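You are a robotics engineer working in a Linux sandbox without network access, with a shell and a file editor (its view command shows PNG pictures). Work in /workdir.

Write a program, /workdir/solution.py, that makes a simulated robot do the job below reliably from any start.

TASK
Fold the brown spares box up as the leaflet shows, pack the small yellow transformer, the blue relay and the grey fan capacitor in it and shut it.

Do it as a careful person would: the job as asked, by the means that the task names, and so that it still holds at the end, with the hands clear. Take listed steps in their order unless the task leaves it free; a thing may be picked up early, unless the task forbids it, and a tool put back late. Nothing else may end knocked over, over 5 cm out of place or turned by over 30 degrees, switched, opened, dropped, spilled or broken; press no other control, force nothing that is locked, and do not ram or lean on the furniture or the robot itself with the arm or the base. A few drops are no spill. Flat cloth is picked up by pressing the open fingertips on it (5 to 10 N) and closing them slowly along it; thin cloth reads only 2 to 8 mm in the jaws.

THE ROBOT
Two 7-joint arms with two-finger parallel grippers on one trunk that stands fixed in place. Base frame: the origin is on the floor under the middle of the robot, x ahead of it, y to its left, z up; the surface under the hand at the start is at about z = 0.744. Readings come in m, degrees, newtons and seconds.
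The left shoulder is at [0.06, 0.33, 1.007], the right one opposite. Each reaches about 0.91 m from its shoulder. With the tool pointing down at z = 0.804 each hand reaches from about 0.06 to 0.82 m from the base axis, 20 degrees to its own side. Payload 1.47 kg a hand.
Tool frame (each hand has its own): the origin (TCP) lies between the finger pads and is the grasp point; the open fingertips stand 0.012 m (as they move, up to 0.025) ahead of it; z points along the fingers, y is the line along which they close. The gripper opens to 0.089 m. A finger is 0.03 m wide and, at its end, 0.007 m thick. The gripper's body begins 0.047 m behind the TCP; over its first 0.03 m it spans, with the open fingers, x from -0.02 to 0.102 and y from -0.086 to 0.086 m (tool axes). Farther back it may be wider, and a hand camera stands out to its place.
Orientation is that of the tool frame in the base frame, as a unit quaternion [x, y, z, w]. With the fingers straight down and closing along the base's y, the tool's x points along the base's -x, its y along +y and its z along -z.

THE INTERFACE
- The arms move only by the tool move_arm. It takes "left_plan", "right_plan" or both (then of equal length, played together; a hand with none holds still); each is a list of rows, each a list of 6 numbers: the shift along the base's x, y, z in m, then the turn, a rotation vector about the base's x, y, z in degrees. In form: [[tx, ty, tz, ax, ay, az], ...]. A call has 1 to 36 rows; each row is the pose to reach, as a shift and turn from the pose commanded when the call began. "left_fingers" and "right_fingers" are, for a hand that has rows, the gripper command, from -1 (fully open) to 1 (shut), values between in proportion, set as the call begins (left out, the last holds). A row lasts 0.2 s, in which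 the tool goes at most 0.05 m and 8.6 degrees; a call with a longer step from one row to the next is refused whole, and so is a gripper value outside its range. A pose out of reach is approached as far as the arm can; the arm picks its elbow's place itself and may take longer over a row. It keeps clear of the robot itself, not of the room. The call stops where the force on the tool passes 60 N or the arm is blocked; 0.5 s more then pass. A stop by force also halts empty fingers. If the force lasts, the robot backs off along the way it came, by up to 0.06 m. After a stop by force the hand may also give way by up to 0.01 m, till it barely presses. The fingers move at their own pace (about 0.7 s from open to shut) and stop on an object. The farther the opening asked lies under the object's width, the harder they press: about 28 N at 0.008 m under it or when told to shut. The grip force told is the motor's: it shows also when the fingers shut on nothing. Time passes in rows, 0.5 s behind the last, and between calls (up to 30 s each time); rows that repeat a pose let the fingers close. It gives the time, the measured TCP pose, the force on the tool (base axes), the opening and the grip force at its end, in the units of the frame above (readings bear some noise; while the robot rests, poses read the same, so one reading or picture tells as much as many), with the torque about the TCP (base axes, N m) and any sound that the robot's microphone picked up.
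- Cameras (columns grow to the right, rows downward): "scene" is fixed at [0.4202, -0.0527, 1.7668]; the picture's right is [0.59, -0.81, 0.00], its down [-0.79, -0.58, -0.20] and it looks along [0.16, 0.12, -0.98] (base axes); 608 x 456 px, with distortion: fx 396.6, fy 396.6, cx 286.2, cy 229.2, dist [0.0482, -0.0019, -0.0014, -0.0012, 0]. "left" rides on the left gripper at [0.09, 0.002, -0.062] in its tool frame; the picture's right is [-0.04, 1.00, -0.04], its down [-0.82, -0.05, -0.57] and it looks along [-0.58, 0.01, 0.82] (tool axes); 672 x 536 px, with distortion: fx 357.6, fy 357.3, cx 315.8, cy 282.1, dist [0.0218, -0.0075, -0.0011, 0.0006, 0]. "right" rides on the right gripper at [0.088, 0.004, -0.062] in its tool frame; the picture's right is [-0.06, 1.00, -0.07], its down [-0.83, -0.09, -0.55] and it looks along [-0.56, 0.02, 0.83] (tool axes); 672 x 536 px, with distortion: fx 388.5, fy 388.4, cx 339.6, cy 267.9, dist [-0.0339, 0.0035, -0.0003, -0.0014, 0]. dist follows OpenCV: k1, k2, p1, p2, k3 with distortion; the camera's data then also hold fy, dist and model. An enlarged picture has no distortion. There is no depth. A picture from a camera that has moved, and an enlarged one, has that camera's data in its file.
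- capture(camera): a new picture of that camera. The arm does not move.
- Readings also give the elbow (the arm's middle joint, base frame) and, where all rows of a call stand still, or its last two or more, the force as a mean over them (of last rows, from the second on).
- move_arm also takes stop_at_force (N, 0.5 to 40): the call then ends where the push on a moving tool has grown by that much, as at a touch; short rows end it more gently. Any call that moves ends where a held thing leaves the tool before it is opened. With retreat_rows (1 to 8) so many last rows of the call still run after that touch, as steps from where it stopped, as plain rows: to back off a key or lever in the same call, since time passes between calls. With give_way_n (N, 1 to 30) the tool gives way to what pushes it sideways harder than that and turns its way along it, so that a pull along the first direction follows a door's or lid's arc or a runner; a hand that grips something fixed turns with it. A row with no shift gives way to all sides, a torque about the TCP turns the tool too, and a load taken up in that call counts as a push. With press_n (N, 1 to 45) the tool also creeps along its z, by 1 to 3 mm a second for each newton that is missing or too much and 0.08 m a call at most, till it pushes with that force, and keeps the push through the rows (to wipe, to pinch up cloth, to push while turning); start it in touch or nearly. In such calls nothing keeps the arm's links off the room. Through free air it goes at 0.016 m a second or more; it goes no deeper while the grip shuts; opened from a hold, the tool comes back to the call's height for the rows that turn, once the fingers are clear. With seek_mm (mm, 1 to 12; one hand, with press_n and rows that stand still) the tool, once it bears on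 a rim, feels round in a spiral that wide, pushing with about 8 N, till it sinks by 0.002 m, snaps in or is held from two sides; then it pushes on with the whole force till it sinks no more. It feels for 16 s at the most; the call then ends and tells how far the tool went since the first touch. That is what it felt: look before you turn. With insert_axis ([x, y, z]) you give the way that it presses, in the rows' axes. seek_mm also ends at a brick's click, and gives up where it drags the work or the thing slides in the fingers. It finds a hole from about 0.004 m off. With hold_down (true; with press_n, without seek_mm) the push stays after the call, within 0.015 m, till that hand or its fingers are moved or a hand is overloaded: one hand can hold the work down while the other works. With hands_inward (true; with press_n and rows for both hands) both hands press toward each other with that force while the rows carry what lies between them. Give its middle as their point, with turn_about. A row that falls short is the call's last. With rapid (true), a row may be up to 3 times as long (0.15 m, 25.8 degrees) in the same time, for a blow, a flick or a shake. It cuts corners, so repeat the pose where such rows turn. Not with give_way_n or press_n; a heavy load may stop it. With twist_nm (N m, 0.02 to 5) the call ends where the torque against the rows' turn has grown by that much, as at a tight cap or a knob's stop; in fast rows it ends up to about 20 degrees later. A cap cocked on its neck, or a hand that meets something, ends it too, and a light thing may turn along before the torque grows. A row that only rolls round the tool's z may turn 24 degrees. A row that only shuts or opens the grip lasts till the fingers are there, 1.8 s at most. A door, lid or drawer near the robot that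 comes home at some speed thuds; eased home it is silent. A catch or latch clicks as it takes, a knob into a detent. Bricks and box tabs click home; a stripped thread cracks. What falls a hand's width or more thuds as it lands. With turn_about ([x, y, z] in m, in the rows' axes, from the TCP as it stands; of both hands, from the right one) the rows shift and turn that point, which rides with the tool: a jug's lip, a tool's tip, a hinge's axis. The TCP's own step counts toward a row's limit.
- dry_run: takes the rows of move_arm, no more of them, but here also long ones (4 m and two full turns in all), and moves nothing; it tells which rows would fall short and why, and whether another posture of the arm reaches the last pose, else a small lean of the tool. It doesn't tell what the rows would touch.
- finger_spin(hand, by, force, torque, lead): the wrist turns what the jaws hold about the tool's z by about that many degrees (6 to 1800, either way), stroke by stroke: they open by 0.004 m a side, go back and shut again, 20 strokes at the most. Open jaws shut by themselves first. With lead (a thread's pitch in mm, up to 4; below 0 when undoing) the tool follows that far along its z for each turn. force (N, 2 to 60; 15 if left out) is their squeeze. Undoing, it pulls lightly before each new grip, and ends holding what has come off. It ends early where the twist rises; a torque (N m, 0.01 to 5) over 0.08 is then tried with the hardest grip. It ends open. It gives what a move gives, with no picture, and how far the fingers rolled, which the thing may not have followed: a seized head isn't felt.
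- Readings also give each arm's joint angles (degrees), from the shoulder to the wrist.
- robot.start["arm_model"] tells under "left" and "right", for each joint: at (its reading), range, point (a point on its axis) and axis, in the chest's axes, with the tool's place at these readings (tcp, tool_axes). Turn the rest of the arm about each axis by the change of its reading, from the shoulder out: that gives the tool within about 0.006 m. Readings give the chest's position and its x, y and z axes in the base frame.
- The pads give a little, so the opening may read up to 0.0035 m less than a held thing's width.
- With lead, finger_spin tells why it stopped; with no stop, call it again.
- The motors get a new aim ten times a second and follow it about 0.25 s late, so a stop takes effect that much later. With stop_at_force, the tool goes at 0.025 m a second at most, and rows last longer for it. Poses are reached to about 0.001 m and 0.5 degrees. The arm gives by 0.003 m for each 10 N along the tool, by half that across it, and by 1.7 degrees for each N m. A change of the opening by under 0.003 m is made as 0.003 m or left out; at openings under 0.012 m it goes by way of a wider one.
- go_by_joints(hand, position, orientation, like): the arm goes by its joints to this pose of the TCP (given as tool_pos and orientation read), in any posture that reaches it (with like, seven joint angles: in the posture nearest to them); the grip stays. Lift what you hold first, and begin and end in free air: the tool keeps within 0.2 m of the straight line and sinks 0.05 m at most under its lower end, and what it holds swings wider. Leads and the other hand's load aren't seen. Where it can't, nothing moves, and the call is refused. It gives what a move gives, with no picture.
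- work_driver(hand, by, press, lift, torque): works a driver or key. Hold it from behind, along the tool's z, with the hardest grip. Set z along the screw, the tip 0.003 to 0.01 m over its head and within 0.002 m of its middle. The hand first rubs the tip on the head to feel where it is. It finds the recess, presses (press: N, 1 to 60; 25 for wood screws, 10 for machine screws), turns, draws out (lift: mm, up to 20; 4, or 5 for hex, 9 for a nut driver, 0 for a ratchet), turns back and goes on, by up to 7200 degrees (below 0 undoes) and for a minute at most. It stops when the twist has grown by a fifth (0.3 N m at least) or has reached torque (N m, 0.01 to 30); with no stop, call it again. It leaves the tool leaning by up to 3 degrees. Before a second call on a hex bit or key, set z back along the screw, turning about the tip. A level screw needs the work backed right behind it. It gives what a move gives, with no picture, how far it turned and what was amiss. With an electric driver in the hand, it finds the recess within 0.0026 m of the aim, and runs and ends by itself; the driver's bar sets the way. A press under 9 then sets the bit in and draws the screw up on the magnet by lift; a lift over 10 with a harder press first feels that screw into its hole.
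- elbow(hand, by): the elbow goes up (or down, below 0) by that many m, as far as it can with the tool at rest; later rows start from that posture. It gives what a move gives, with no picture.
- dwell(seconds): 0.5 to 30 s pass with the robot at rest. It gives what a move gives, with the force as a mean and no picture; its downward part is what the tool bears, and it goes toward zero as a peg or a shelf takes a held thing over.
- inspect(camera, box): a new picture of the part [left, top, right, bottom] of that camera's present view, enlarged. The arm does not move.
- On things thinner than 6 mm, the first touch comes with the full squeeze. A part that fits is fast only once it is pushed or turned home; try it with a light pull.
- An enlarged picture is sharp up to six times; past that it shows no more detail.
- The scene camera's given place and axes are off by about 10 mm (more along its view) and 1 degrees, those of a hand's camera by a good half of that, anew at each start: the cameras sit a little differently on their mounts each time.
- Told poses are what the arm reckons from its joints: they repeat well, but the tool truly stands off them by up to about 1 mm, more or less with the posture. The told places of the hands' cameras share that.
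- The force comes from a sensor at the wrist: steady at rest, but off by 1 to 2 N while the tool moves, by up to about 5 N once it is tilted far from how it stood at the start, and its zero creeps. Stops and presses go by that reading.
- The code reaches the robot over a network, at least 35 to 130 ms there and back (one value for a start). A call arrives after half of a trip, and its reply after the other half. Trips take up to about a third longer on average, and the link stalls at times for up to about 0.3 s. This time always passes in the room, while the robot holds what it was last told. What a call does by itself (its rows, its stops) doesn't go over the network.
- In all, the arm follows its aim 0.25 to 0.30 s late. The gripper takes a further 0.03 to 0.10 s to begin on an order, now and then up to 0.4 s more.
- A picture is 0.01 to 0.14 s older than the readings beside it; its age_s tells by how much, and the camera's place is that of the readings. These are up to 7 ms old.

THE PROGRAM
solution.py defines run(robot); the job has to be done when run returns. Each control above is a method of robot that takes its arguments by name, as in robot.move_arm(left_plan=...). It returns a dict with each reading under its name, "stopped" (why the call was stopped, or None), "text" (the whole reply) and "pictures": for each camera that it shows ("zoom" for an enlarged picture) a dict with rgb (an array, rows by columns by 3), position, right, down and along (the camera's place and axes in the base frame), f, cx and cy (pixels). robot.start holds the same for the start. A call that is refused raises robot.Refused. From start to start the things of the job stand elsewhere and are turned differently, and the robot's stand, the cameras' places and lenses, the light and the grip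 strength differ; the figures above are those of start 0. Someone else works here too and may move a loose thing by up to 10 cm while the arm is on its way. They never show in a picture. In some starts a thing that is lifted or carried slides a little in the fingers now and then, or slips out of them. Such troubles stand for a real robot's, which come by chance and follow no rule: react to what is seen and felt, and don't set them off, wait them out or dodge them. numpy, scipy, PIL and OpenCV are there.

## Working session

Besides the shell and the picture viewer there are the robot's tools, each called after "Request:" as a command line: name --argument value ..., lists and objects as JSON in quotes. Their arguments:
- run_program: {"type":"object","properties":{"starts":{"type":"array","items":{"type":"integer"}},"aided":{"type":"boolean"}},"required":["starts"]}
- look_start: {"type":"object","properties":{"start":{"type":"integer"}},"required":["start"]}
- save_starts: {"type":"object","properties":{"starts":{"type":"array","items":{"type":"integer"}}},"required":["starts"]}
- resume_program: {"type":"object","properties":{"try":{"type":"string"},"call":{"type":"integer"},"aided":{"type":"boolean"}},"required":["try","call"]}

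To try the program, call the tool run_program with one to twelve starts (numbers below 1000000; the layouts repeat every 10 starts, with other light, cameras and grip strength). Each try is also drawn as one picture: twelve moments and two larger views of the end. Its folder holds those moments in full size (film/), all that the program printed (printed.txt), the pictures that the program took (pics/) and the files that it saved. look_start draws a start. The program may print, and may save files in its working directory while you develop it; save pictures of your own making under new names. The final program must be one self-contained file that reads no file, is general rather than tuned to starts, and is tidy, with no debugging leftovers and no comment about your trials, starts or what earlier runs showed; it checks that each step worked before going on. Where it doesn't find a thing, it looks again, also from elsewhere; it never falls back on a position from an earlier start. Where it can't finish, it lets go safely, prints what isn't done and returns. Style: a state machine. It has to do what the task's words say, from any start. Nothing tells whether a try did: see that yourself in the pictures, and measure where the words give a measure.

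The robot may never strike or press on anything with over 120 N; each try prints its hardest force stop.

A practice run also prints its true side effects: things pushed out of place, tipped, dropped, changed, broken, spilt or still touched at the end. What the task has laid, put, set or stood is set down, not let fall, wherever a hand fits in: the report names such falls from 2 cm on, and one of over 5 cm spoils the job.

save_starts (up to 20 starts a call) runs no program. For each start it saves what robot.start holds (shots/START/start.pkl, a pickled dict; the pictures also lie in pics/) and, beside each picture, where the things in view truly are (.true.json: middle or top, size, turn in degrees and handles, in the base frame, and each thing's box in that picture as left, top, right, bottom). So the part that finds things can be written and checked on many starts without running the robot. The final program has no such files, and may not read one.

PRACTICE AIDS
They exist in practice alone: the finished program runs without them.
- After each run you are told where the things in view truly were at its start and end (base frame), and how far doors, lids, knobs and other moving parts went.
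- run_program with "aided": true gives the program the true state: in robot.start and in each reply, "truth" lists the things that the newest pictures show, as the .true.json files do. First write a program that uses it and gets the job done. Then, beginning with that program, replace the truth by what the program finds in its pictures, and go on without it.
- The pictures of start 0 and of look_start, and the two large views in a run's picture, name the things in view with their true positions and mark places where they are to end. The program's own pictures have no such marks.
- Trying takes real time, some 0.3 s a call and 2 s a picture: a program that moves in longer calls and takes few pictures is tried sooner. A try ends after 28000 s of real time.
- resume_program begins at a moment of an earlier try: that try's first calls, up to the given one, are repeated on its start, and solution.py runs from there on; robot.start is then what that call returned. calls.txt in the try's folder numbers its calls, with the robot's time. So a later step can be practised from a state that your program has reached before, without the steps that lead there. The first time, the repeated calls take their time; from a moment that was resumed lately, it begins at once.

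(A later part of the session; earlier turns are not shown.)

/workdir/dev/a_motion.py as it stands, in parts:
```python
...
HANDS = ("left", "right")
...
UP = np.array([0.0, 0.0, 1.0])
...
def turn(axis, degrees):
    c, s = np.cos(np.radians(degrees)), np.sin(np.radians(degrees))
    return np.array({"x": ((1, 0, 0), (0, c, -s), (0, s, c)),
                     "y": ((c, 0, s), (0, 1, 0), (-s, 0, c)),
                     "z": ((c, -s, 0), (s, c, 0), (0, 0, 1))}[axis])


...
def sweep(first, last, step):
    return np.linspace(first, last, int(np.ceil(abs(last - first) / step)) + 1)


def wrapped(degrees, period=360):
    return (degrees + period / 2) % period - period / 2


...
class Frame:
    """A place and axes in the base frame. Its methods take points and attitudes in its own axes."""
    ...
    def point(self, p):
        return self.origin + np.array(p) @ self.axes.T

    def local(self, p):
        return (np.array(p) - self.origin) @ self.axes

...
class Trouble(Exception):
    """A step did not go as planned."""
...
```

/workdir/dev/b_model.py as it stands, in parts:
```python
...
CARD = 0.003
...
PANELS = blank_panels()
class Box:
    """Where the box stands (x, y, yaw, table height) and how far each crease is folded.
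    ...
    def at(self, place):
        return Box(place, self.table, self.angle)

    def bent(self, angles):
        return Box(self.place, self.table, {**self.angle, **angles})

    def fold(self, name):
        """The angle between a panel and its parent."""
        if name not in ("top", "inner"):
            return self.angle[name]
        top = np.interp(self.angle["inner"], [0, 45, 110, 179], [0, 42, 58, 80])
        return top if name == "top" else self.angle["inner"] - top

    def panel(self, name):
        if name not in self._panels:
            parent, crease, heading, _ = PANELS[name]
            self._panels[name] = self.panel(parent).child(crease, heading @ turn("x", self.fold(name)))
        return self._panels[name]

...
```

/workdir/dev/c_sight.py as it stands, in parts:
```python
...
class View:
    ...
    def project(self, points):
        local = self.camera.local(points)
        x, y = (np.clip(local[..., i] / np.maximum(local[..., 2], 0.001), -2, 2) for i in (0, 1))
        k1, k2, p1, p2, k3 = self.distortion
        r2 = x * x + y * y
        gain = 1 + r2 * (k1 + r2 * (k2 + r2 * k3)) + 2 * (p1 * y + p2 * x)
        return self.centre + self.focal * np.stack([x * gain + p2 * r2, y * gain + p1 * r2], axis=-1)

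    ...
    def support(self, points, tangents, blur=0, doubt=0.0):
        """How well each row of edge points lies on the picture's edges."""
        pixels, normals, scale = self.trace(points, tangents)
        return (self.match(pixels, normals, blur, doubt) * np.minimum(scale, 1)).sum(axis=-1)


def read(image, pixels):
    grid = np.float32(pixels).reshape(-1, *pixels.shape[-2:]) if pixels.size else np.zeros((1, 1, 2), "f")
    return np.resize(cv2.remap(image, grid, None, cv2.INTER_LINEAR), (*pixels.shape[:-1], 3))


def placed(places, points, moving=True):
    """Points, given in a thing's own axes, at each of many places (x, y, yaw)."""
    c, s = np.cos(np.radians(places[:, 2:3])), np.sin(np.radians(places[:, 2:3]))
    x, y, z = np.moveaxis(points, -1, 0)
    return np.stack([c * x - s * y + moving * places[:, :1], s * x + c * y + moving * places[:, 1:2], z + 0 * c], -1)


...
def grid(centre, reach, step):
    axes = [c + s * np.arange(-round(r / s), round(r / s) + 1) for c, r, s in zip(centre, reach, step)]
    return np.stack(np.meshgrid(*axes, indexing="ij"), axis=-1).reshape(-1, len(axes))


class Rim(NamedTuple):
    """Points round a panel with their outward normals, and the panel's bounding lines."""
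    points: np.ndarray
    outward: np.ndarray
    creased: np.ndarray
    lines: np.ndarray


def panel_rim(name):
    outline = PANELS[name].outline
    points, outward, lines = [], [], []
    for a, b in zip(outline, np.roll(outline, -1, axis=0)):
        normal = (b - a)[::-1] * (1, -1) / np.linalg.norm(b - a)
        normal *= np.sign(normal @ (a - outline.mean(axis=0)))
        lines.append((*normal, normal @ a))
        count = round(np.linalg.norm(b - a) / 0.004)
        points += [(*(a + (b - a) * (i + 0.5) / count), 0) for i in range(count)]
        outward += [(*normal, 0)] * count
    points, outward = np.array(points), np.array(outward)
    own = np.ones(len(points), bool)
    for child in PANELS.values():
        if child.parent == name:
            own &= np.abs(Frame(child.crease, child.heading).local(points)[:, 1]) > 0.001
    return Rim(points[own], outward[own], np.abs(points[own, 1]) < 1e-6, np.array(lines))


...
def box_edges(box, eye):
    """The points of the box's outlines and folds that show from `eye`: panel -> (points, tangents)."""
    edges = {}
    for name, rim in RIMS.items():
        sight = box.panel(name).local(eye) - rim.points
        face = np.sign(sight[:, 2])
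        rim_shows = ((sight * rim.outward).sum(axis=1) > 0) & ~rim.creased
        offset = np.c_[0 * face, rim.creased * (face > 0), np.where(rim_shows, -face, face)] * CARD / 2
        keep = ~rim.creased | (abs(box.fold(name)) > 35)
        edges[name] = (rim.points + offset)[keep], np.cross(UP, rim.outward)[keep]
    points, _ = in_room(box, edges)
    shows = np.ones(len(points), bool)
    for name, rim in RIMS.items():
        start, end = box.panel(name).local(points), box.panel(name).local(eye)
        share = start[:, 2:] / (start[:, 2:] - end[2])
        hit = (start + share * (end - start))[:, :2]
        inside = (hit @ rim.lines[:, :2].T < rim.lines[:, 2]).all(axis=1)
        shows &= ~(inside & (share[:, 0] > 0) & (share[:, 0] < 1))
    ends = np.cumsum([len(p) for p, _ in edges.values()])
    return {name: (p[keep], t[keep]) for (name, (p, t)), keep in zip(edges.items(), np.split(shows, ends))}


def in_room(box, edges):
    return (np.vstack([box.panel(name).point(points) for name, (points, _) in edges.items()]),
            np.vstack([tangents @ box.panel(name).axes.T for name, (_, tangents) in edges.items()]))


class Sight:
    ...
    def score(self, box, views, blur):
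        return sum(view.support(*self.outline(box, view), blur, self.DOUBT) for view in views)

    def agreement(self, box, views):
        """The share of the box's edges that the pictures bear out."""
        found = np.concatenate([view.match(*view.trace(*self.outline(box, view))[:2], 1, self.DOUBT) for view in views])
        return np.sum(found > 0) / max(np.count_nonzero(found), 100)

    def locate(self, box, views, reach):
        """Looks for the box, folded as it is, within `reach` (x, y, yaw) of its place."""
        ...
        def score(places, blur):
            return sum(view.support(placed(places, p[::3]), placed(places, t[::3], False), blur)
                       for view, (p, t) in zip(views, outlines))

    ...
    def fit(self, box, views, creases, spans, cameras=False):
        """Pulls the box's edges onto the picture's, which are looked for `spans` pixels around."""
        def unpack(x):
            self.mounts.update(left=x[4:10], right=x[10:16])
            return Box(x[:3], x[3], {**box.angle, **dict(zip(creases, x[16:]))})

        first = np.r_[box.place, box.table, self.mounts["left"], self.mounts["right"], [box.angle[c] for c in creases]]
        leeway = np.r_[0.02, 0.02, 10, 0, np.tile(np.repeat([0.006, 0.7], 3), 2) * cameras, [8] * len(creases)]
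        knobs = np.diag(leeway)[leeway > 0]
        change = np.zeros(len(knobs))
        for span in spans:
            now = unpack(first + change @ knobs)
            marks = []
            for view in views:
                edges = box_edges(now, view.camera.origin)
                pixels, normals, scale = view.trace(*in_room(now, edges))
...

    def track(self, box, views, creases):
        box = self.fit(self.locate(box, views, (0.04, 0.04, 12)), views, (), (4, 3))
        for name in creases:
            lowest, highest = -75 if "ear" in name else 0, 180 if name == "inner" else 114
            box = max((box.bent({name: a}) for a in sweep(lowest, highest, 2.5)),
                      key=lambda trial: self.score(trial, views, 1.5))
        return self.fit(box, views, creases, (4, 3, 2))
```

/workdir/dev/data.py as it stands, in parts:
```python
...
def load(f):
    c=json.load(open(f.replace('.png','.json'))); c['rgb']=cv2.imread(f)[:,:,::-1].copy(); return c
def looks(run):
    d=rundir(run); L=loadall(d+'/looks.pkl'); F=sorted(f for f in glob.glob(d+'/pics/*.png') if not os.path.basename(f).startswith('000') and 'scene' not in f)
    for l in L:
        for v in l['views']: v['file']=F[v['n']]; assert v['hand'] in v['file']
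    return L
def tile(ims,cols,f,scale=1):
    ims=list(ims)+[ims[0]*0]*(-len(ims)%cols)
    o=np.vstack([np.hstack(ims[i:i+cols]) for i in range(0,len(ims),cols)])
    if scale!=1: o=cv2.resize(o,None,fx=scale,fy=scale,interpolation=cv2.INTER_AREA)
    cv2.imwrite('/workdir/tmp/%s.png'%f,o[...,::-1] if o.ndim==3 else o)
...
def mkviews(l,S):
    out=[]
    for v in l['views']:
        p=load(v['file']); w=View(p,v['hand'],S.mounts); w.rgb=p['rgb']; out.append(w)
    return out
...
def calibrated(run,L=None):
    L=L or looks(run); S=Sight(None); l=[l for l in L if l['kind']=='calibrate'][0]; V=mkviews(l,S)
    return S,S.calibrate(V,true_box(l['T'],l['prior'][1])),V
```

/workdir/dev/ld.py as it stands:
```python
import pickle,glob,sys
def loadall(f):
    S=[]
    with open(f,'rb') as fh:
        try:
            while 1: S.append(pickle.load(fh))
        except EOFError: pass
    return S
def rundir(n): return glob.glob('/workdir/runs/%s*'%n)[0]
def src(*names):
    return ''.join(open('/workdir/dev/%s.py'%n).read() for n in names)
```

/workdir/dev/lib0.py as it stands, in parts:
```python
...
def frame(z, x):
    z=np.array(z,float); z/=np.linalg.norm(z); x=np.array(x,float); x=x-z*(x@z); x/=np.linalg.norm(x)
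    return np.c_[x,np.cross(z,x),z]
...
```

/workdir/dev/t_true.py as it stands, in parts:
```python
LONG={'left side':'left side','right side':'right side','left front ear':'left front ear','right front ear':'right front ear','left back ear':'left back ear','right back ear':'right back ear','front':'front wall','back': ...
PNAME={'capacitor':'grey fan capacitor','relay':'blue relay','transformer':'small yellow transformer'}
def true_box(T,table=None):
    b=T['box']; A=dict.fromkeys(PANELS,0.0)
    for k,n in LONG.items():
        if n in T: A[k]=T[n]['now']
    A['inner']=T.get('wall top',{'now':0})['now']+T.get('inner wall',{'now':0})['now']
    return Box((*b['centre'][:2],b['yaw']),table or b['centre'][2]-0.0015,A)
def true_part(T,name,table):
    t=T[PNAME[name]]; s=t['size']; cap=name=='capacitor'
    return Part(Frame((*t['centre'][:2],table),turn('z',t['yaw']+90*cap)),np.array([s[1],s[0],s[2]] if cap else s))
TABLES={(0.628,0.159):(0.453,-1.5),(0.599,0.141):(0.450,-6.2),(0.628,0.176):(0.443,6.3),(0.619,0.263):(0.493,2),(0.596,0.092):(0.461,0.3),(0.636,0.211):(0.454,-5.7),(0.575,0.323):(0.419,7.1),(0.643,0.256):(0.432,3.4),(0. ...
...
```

View /workdir/tmp/a.png

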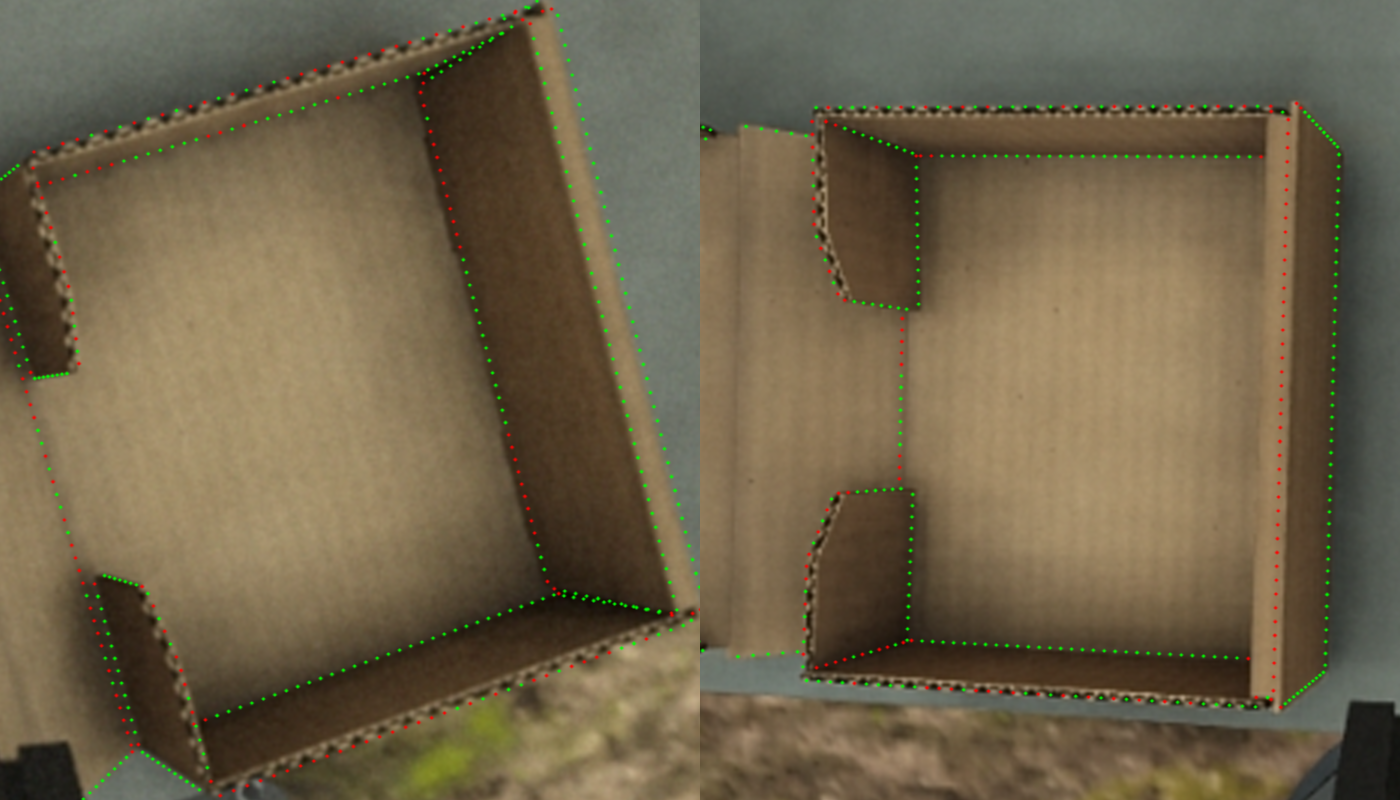

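```bash
cd /workdir/dev; python3 - <<'EOF'
s=open('c_sight.py').read()
old=s[s.index('        sight = box.panel(name).local(eye) - rim.points\n'):s.index('    points, _ = in_room(box, edges)')]
new='''        fold = box.fold(name)
        face, parent_face = (np.sign(box.panel(n).local(eye)[2]) for n in (name, PANELS[name].parent or name))
        cut_shows = ((box.panel(name).local(eye) - rim.points) * rim.outward).sum(axis=1) > 0
        offset = np.where(cut_shows, -face, face)[:, None] * UP
        offset[rim.creased] = turn("x", -fold / 2)[:, 2] * (face if face == parent_face else -np.sign(fold))
        keep = ~rim.creased | (abs(fold) > 35)
        edges[name] = (rim.points + offset * CARD / 2)[keep], rim.tangents[keep]
'''
s=s.replace(old,new)
s=s.replace('''    outward: np.ndarray
    creased''','''    outward: np.ndarray
    tangents: np.ndarray
    creased''')
s=s.replace('''    return Rim(points[own], outward[own], np.abs(points[own, 1]) < 1e-6, np.array(lines))''','''    points, outward = points[own], outward[own]
    return Rim(points, outward, np.cross(UP, outward), np.abs(points[:, 1]) < 1e-6, np.array(lines))''')
old=s[s.index('    def track(self'):]
new='''    def measure(self, box, views, creases):
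        """Finds the creases' angles, one after the other. In doubt, they are as expected."""
        for name in creases:
            def merit(angle):
                return self.score(box.bent({name: angle}), views, 1.5) - min(abs(angle - box.angle[name]), 8)

            lowest, highest = -75 if "ear" in name else 0, 150 if name == "inner" else 114
            box = box.bent({name: max((box.angle[name], *sweep(lowest, highest, 2.5)), key=merit)})
        return self.fit(box, views, creases, (4, 3, 2))

    def track(self, box, views, outcomes=()):
        """Finds the box about its last place, folded as before or in about one of the given ways."""
        creases = list(outcomes[0]) if outcomes else []
        found = []
        for outcome in (*outcomes, {}):
            guess = box.bent(outcome)
            places = [guess] + [self.locate(guess, views, reach) for reach in ((0.03, 0.03, 8), (0.11, 0.11, 32))]
            best = max((self.fit(place, views, (), (4, 3)) for place in places), key=lambda b: self.score(b, views, 1))
            best = self.measure(best, views, creases)
            surprise = sum(min(abs(best.angle[name] - guess.angle[name]), 8) for name in creases)
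            found.append((self.score(best, views, 1.5) - surprise, best))
        return max(found, key=lambda pair: pair[0])[1]
'''
s=s.replace(old,new).replace('[8] * len(creases)','[2] * len(creases)')
open('c_sight.py','w').write(s)
EOF
cat > tt.py <<'EOF'
exec(open('/workdir/dev/data.py').read())
cv2.setNumThreads(1)
SH={'left side':'LS','right side':'RS','left front ear':'LFE','right front ear':'RFE','left back ear':'LBE','right back ear':'RBE','front':'FW','inner':'IW','back':'BW','lid':'LID','flap':'FL','left wing':'LW','right wing':'RW'}
def outcomes(A,B):
    ch=[k for k in A if abs(A[k]-B[k])>15]
    for h in HANDS:
        if h+' side' in ch: return [{h+' side':91,h+' front ear':-38,h+' back ear':-38}]
        if h+' front ear' in ch: return [{h+' front ear':89,h+' back ear':92}]
    if 'inner' in ch: return [{'front':90,'inner':179},{'front':52,'inner':105}] if B['inner']>70 else [{'front':52,'inner':41}]
    if 'front' in ch: return [{'front':47}]
    if 'lid' in ch: return [{'back':88,'lid':92,'flap':87},{'back':50,'lid':44,'flap':60}]
    if 'back' in ch: return [{'back':41}]
    if 'left wing' in ch: return [{'back':41,'left wing':96,'right wing':96}]
    if 'flap' in ch: return [{'flap':55}]
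    return []
for run in sys.argv[1:]:
    run,_,cal=run.partition(':'); L=looks(run); S,box,V=calibrated(cal or run); last=None; E=[]; AG=[]; out=[]; t0=time.time()
    for i,l in enumerate(L):
        if l['kind']!='track': continue
        V=mkviews(l,S); prior=Box(*l['prior']); T=true_box(l['T'],prior.table)
        T=T.bent({k:a for k,a in prior.angle.items() if k in LONG and LONG[k] not in l['T']})
        V=[v for v in V if v.told.origin[2]>prior.table+0.2]
        if last: prior=prior.bent(last.angle)
        last=T; O=outcomes(prior.angle,T.angle)
        if os.environ.get('JOLT'): prior=prior.at(prior.place+np.random.default_rng(i).uniform(-1,1,3)*(0.07,0.07,20))
        b=S.track(prior,V,O); e=(b.place-T.place)*(1e3,1e3,1); e[2]=wrapped(e[2]); E.append(e); AG.append((len(V),S.agreement(b,V)))
        if np.hypot(*e[:2])>2 or abs(e[2])>1.1: out.append('[%d v%d err %.1f %.1f %.1f agr %.2f]'%(i,len(V),*e,AG[-1][1]))
        out+=['%s %.0f/%.0f%s'%(SH[c],b.angle[c],T.angle[c],'!!%d'%i if abs(b.angle[c]-T.angle[c])>4 else '') for c in (O[0] if O else [])]
    print(run,'rms',np.sqrt(np.mean(np.square(E),0)),'min agr',[round(min([a for n,a in AG if n==k]+[1]),2) for k in (1,2)],'t%.0f'%(time.time()-t0)); print('  ',' '.join(out))
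EOF
cat > tt.sh <<'EOF'
export OMP_NUM_THREADS=1 OPENBLAS_NUM_THREADS=1
python3 tt.py 053_start4 053_start1 > ../tmp/o4.txt 2>&1 &  python3 tt.py 053_start6 053_start9 > ../tmp/o6.txt 2>&1; wait; cat ../tmp/o4.txt ../tmp/o6.txt
EOF
bash tt.sh
```

```text
053_start4 rms [0.478 0.444 0.266] min agr [np.float64(0.65), np.float64(0.65)] t30
   LS 91/91 LFE -38/-38 LBE -39/-39 RS 90/91 RFE -38/-37 RBE -38/-38 LFE 89/88 LBE 93/92 RFE 89/87 RBE 91/91 FW 47/48 FW 52/52 IW 41/40 FW 90/90 IW 177/179 BW 40/41 BW 39/41 LW 95/96 RW 97/96 FL 52/55 BW 88/87 LID 92/92 FL 112/87!!57
053_start1 rms [0.931 2.112 0.374] min agr [np.float64(0.65), np.float64(0.41)] t31
   LS 90/91 LFE -38/-37 LBE -37/-37 [24 v1 err 1.2 1.6 0.6 agr 0.66] RS 90/88 RFE -26/-24 RBE -25/-24 LFE 89/88 LBE 91/91 RFE 90/89 RBE 91/91 FW 47/48 FW 53/52 IW 41/41 [38 v1 err 0.9 2.0 -0.1 agr 0.67] FW 90/90 IW 178/179 [43 v2 err 0.9 2.0 0.3 agr 0.77] BW 41/41 [44 v2 err 0.6 2.1 0.2 agr 0.79] BW 41/42 LW 101/96!!45 RW 97/96 FL 56/55 [59 v2 err 4.2 1.2 0.3 agr 0.52] BW 59/44!!59 LID 1/17!!59 FL 61/55!!59 [60 v2 err 2.6 9.4 -0.3 agr 0.41]
053_start6 rms [0.905 0.605 0.312] min agr [np.float64(0.56), np.float64(0.59)] t31
   LS 91/92 LFE -39/-39 LBE -40/-40 RS 90/92 RFE -37/-37 RBE -39/-40 LFE 89/89 LBE 92/92 RFE 90/90 RBE 92/92 FW 47/48 FW 51/52 IW 43/40 FW 89/90 IW 176/179 [38 v1 err 1.1 1.8 0.4 agr 0.67] BW 41/41 BW 41/41 LW 95/95 RW 95/95 FL 57/55 BW 88/88 LID 93/93 FL 107/87!!55
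053_start9 rms [0.61  0.549 0.15 ] min agr [np.float64(0.58), np.float64(0.66)] t32
   LS 90/91 LFE -38/-38 LBE -37/-38 RS 90/90 RFE -38/-36 RBE -36/-36 LFE 89/88 LBE 92/91 RFE 89/88 RBE 91/92 FW 46/46 FW 52/52 IW 42/41 FW 90/90 IW 177/179 BW 41/41 BW 41/41 LW 95/95 RW 97/98 FL 55/55 BW 88/87 LID 93/93 FL 107/86!!57
```

```bash
cd /workdir/dev; sed -i "s/{'back':50,'lid':44,'flap':60}\]/{'back':50,'lid':44,'flap':60},{'back':45,'lid':20}]/" tt.py; JOLT=1 bash tt.sh
cat > ../tmp/q.py <<'EOF'
exec(open('/workdir/dev/data.py').read())
ims=[]
for run in ('053_start1','053_start4','053_start6','053_start9','043_start3'):
    L=looks(run); l=[l for l in L if l['kind']=='bench'][0]; ims+=[load(v['file'])['rgb'] for v in l['views']]
tile(ims,4,'a',0.55)
EOF
python3 ../tmp/q.py
```

```text
053_start4 rms [0.478 0.42  0.267] min agr [np.float64(0.65), np.float64(0.65)] t32
   LS 91/91 LFE -38/-38 LBE -39/-39 RS 90/91 RFE -38/-37 RBE -38/-38 LFE 89/88 LBE 93/92 RFE 89/87 RBE 91/91 FW 47/48 FW 52/52 IW 41/40 FW 90/90 IW 177/179 BW 40/41 BW 39/41 LW 95/96 RW 97/96 FL 54/55 BW 88/87 LID 92/92 FL 112/87!!57
053_start1 rms [ 2.499 28.9    0.409] min agr [np.float64(0.65), np.float64(0.3)] t34
   LS 90/91 LFE -38/-37 LBE -37/-37 [24 v1 err 1.2 1.6 0.6 agr 0.66] RS 90/88 RFE -26/-24 RBE -25/-24 LFE 89/88 LBE 91/91 RFE 90/89 RBE 91/91 FW 47/48 FW 53/52 IW 41/41 [38 v1 err 0.9 2.0 -0.1 agr 0.67] FW 90/90 IW 178/179 [43 v2 err 0.9 2.0 0.3 agr 0.77] BW 41/41 [44 v2 err 0.6 2.1 0.2 agr 0.79] BW 41/42 LW 101/96!!45 RW 97/96 FL 56/55 [59 v2 err 14.7 173.2 1.1 agr 0.30] BW 77/44!!59 LID 93/17!!59 FL 87/55!!59
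053_start6 rms [0.906 0.639 0.34 ] min agr [np.float64(0.56), np.float64(0.6)] t31
   LS 91/92 LFE -39/-39 LBE -41/-40 RS 90/92 RFE -37/-37 RBE -39/-40 LFE 89/89 LBE 92/92 RFE 90/90 RBE 92/92 FW 47/48 FW 51/52 IW 43/40 FW 91/90 IW 177/179 [38 v1 err 1.1 1.8 0.4 agr 0.67] BW 41/41 BW 41/41 LW 95/95 RW 95/95 FL 57/55 BW 88/88 LID 93/93 FL 106/87!!55
053_start9 rms [0.614 0.545 0.16 ] min agr [np.float64(0.58), np.float64(0.66)] t34
   LS 90/91 LFE -38/-38 LBE -37/-38 RS 90/90 RFE -38/-36 RBE -36/-36 LFE 89/88 LBE 92/91 RFE 89/88 RBE 91/92 FW 46/46 FW 52/52 IW 42/41 FW 90/90 IW 177/179 BW 41/41 BW 41/41 LW 96/95 RW 98/98 FL 55/55 BW 88/87 LID 93/93 FL 107/86!!57
```

View /workdir/tmp/a.png

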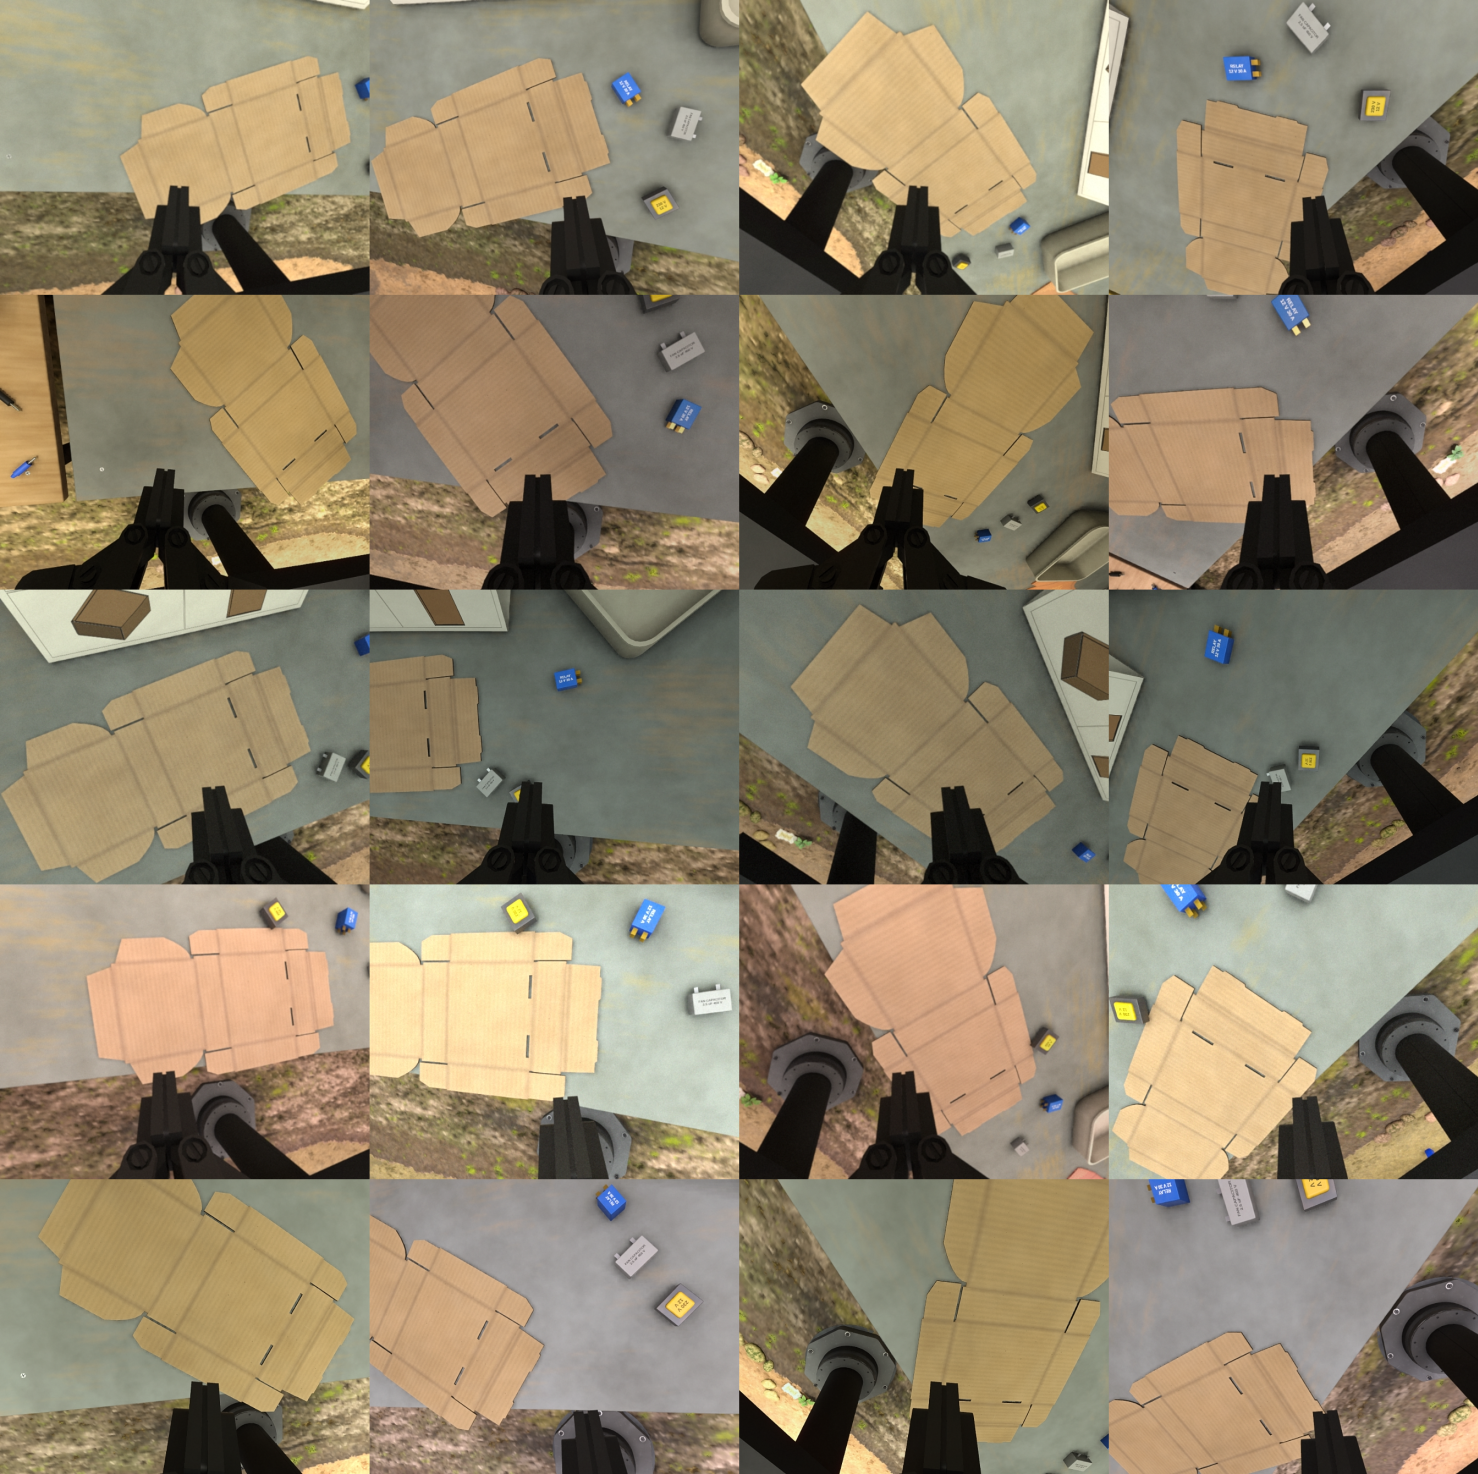

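```bash
cd /workdir/dev; cat >> c_sight.py <<'EOF'

    @staticmethod
    def find_bench(views, box):
        """The frame on the table's front edge, straight ahead of the robot."""
        line = grid((0, 0.1, box.table), (0, 0.5, 0), (1, 0.005, 1))

        def score(lines, blur):
            places = np.insert(lines, 1, 0, axis=1)
            points, tangents = placed(places, line), placed(places, 0 * line + (0, 1, 0), False)
            beside_blank = (np.abs(box.frame.local(points)[..., :2] - (0, 0.063)) > (0.14, 0.25)).any(axis=-1)
            return sum(view.support(points, tangents * beside_blank[..., None], blur) for view in views)

        step = 0.005, 1
        (x, yaw), support = search(score, grid((0.45, 0), (0.13, 12), step), step, (3, 1.5, 0.7))
        if support < 60:
            raise Trouble("the table's edge is not to be seen")
        return Frame((x, 0, box.table), turn("z", yaw))
EOF
cat > ../tmp/q.py <<'EOF'
exec(open('/workdir/dev/data.py').read())
ims=[]
_s=search
def search(*a):
    r=_s(*a); print('support',r[1]); return r
for run in ('053_start1','053_start4','053_start6','053_start9','043_start3'):
    L=looks(run); S,box,V=calibrated(run); t=time.time(); b=S.find_bench(V[-4:],box); print(run,b.origin,b.yaw,TABLES[min(TABLES,key=lambda k:np.hypot(*(box.place[:2]-k)))],time.time()-t)
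    P=[l for l in L if l['kind']=='part']; print(len(P))
    for l in (P[1],P[-1]): ims+=[load(v['file'])['rgb'] for v in l['views']]
tile(ims,4,'a',0.6)
EOF
python3 ../tmp/q.py
```

```text
support 127.47277584083474
053_start1 [0.452 0.    0.75 ] -6.106198168062099 (0.45, -6.2) 0.26039981842041016
22
support 169.29018367190451
053_start4 [0.463 0.    0.747] 0.35421288456991856 (0.461, 0.3) 0.25508666038513184
20
support 189.88832141730654
053_start6 [0.42  0.    0.732] 6.849650968887113 (0.419, 7.1) 0.2533395290374756
18
support 78.99811253764435
053_start9 [0.488 0.    0.742] -6.649559565434834 (0.48, -6.2) 0.24531960487365723
18
support 178.14867099948745
043_start3 [0.493 0.    0.735] 2.426186433408159 (0.493, 2) 0.25189733505249023
11
```

View /workdir/tmp/a.png

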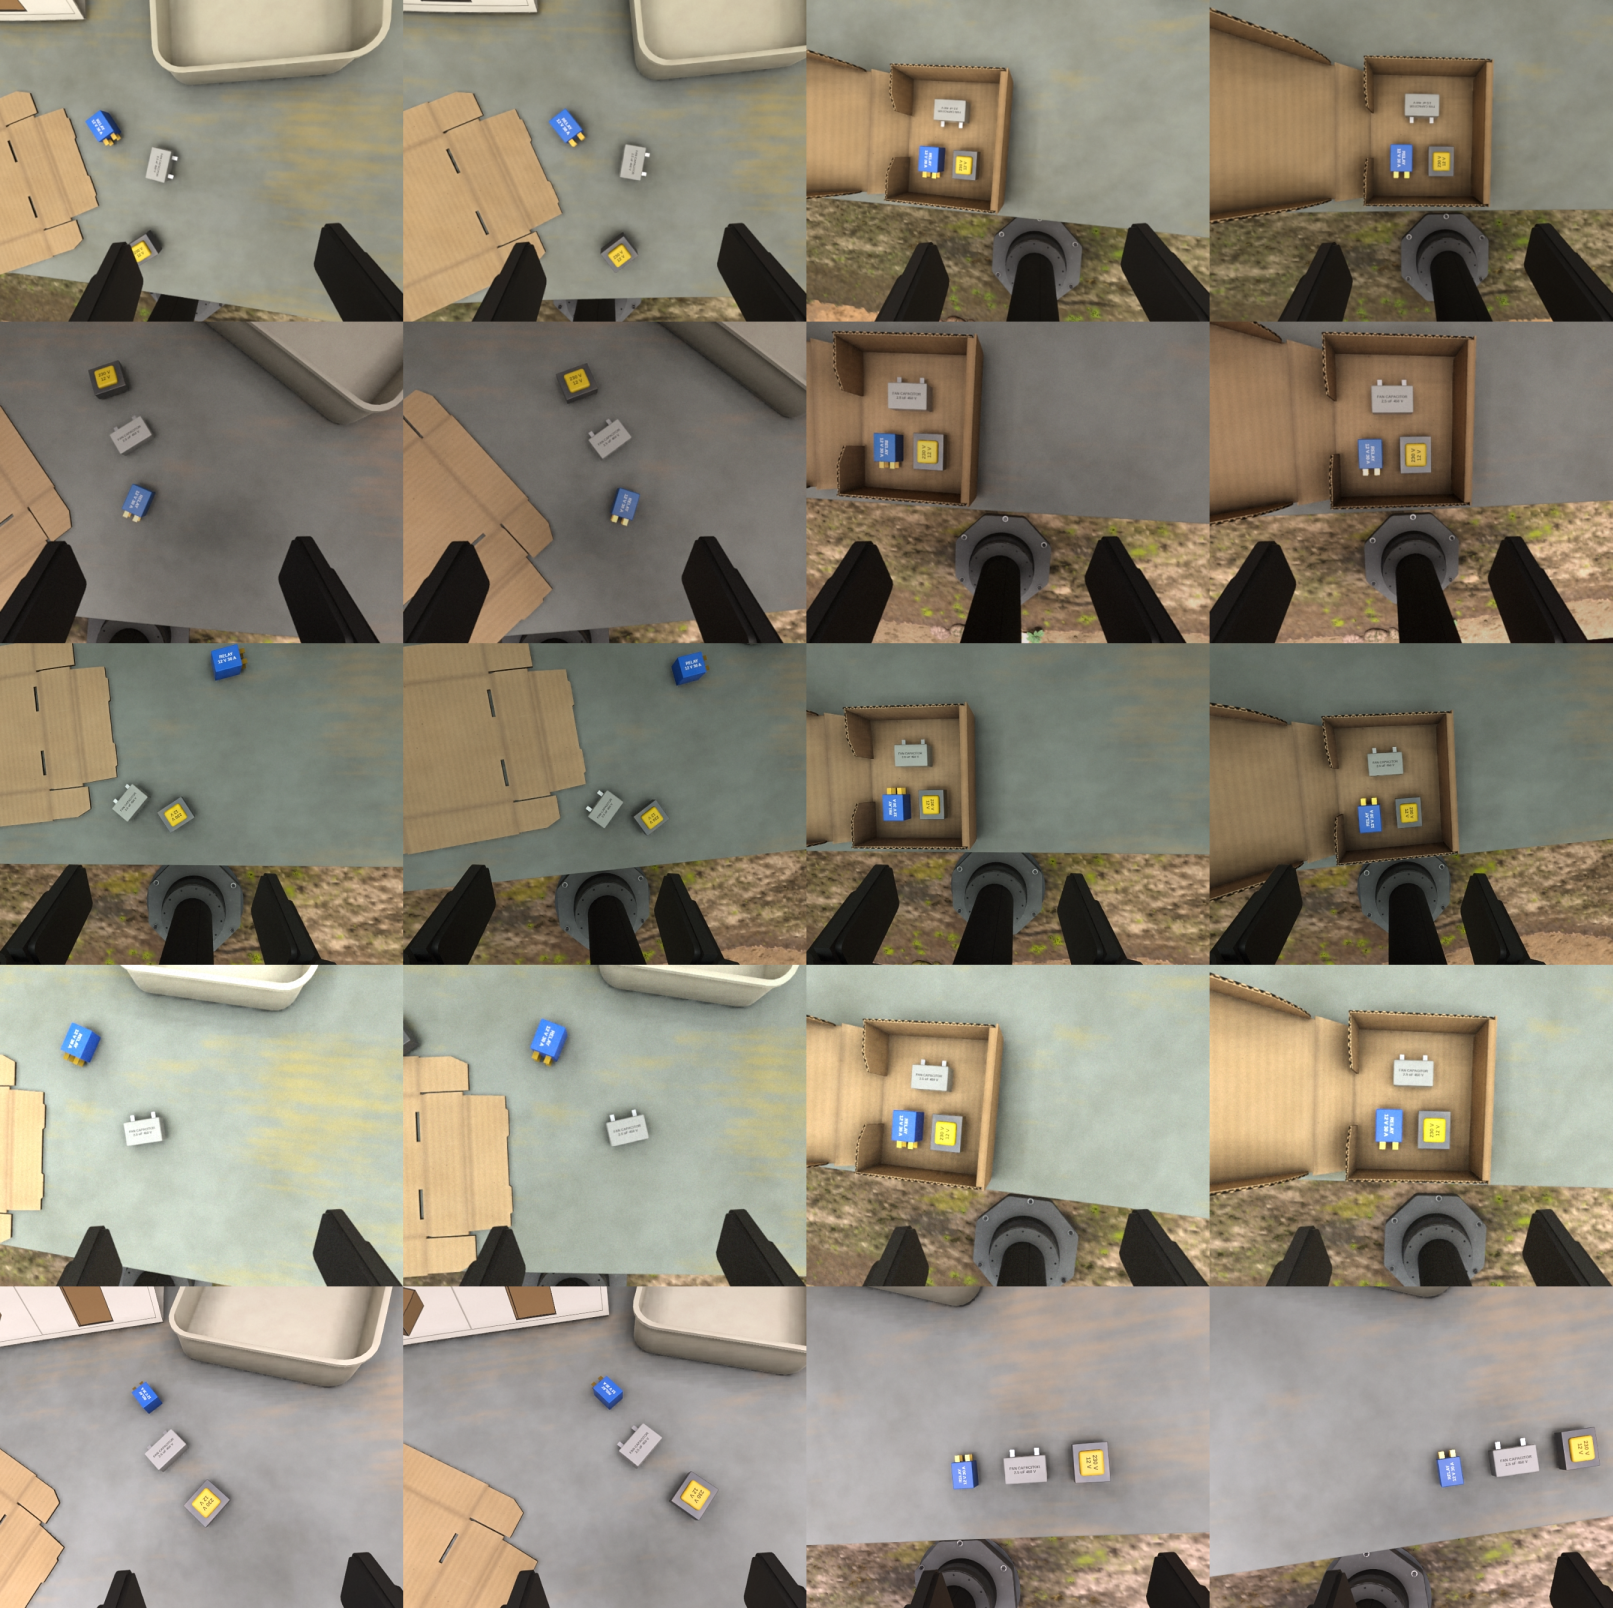

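```bash
cd /workdir/dev; sed -i 's/if support < 60:/if support < 40:/' c_sight.py; cat > ../tmp/q.py <<'EOF'
exec(open('/workdir/dev/data.py').read())
tl=set()
for f in glob.glob('/workdir/shots/*/pics/*.true.json'):
    for t in json.load(open(f))['things']:
        if t['name'] in PNAME.values(): tl.add((t['name'],t.get('tilt')))
print(tl)
ims=[]
for run in ('053_start1','053_start4','053_start6','053_start9','043_start3'):
    L=looks(run); S,box,V=calibrated(run); P=[l for l in L if l['kind']=='part']
    for name in PNAME:
        C=[]
        for l in P:
            if l['name']!=name: continue
            p=true_part(l['T'],name,box.table)
            for v in mkviews(l,S):
                px=v.project(p.frame.point(grid((0,0,p.size[2]),(0.006,0.006,0),(0.003,0.003,1))))
                if px.min()>30 and px[:,0].max()<640 and px[:,1].max()<500: C.append(read(v.colour,px).mean(0)); im=cv2.resize(cv2.getRectSubPix(v.rgb,(100,100),tuple(px.mean(0).round())),None,fx=3,fy=3,interpolation=cv2.INTER_CUBIC); C[-1]=np.r_[C[-1]]; ims+=[im]*(len(C)==3)
        print(run,name,np.min(C,0),np.median(C,0),np.max(C,0))
tile([ims[3*j+i] for i in range(3) for j in range(5)],5,'a')
EOF
python3 ../tmp/q.py
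```

```text
{('blue relay', 0), ('small yellow transformer', 0), ('grey fan capacitor', 0)}
053_start1 capacitor [0.278 0.062 0.022] [0.342 0.066 0.024] [0.392 0.072 0.027]
053_start1 relay [ 0.186 -0.7   -0.102] [ 0.263 -0.591 -0.091] [ 0.548 -0.49  -0.008]
053_start1 transformer [0.033 0.933 0.58 ] [0.179 1.003 0.607] [0.283 1.209 0.721]
053_start4 capacitor [ 0.306  0.075 -0.012] [ 0.369  0.078 -0.007] [ 0.429  0.082 -0.003]
053_start4 relay [ 0.25  -0.465 -0.088] [ 0.279 -0.389 -0.081] [ 0.409 -0.355 -0.07 ]
053_start4 transformer [-0.007  0.778  0.379] [0.218 0.847 0.481] [0.319 1.505 0.906]
053_start6 capacitor [0.333 0.003 0.089] [0.356 0.008 0.091] [0.392 0.011 0.093]
053_start6 relay [ 0.195 -0.915 -0.036] [ 0.321 -0.75  -0.011] [ 0.476 -0.634  0.035]
053_start6 transformer [0.142 1.185 0.769] [0.188 1.262 0.829] [0.207 1.427 0.954]
053_start9 capacitor [0.211 0.009 0.021] [0.237 0.012 0.034] [0.289 0.015 0.038]
053_start9 relay [ 0.08  -0.637 -0.045] [ 0.134 -0.485 -0.006] [ 0.363 -0.359  0.053]
053_start9 transformer [-0.056  0.709  0.553] [0.058 0.882 0.69 ] [0.197 1.231 0.954]
043_start3 capacitor [ 0.209  0.029 -0.05 ] [ 0.226  0.032 -0.045] [ 0.266  0.035 -0.044]
043_start3 relay [ 0.035 -0.766 -0.152] [ 0.063 -0.707 -0.113] [ 0.21  -0.429 -0.102]
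043_start3 transformer [0.135 0.66  0.296] [0.163 0.708 0.341] [0.228 0.738 0.367]
```

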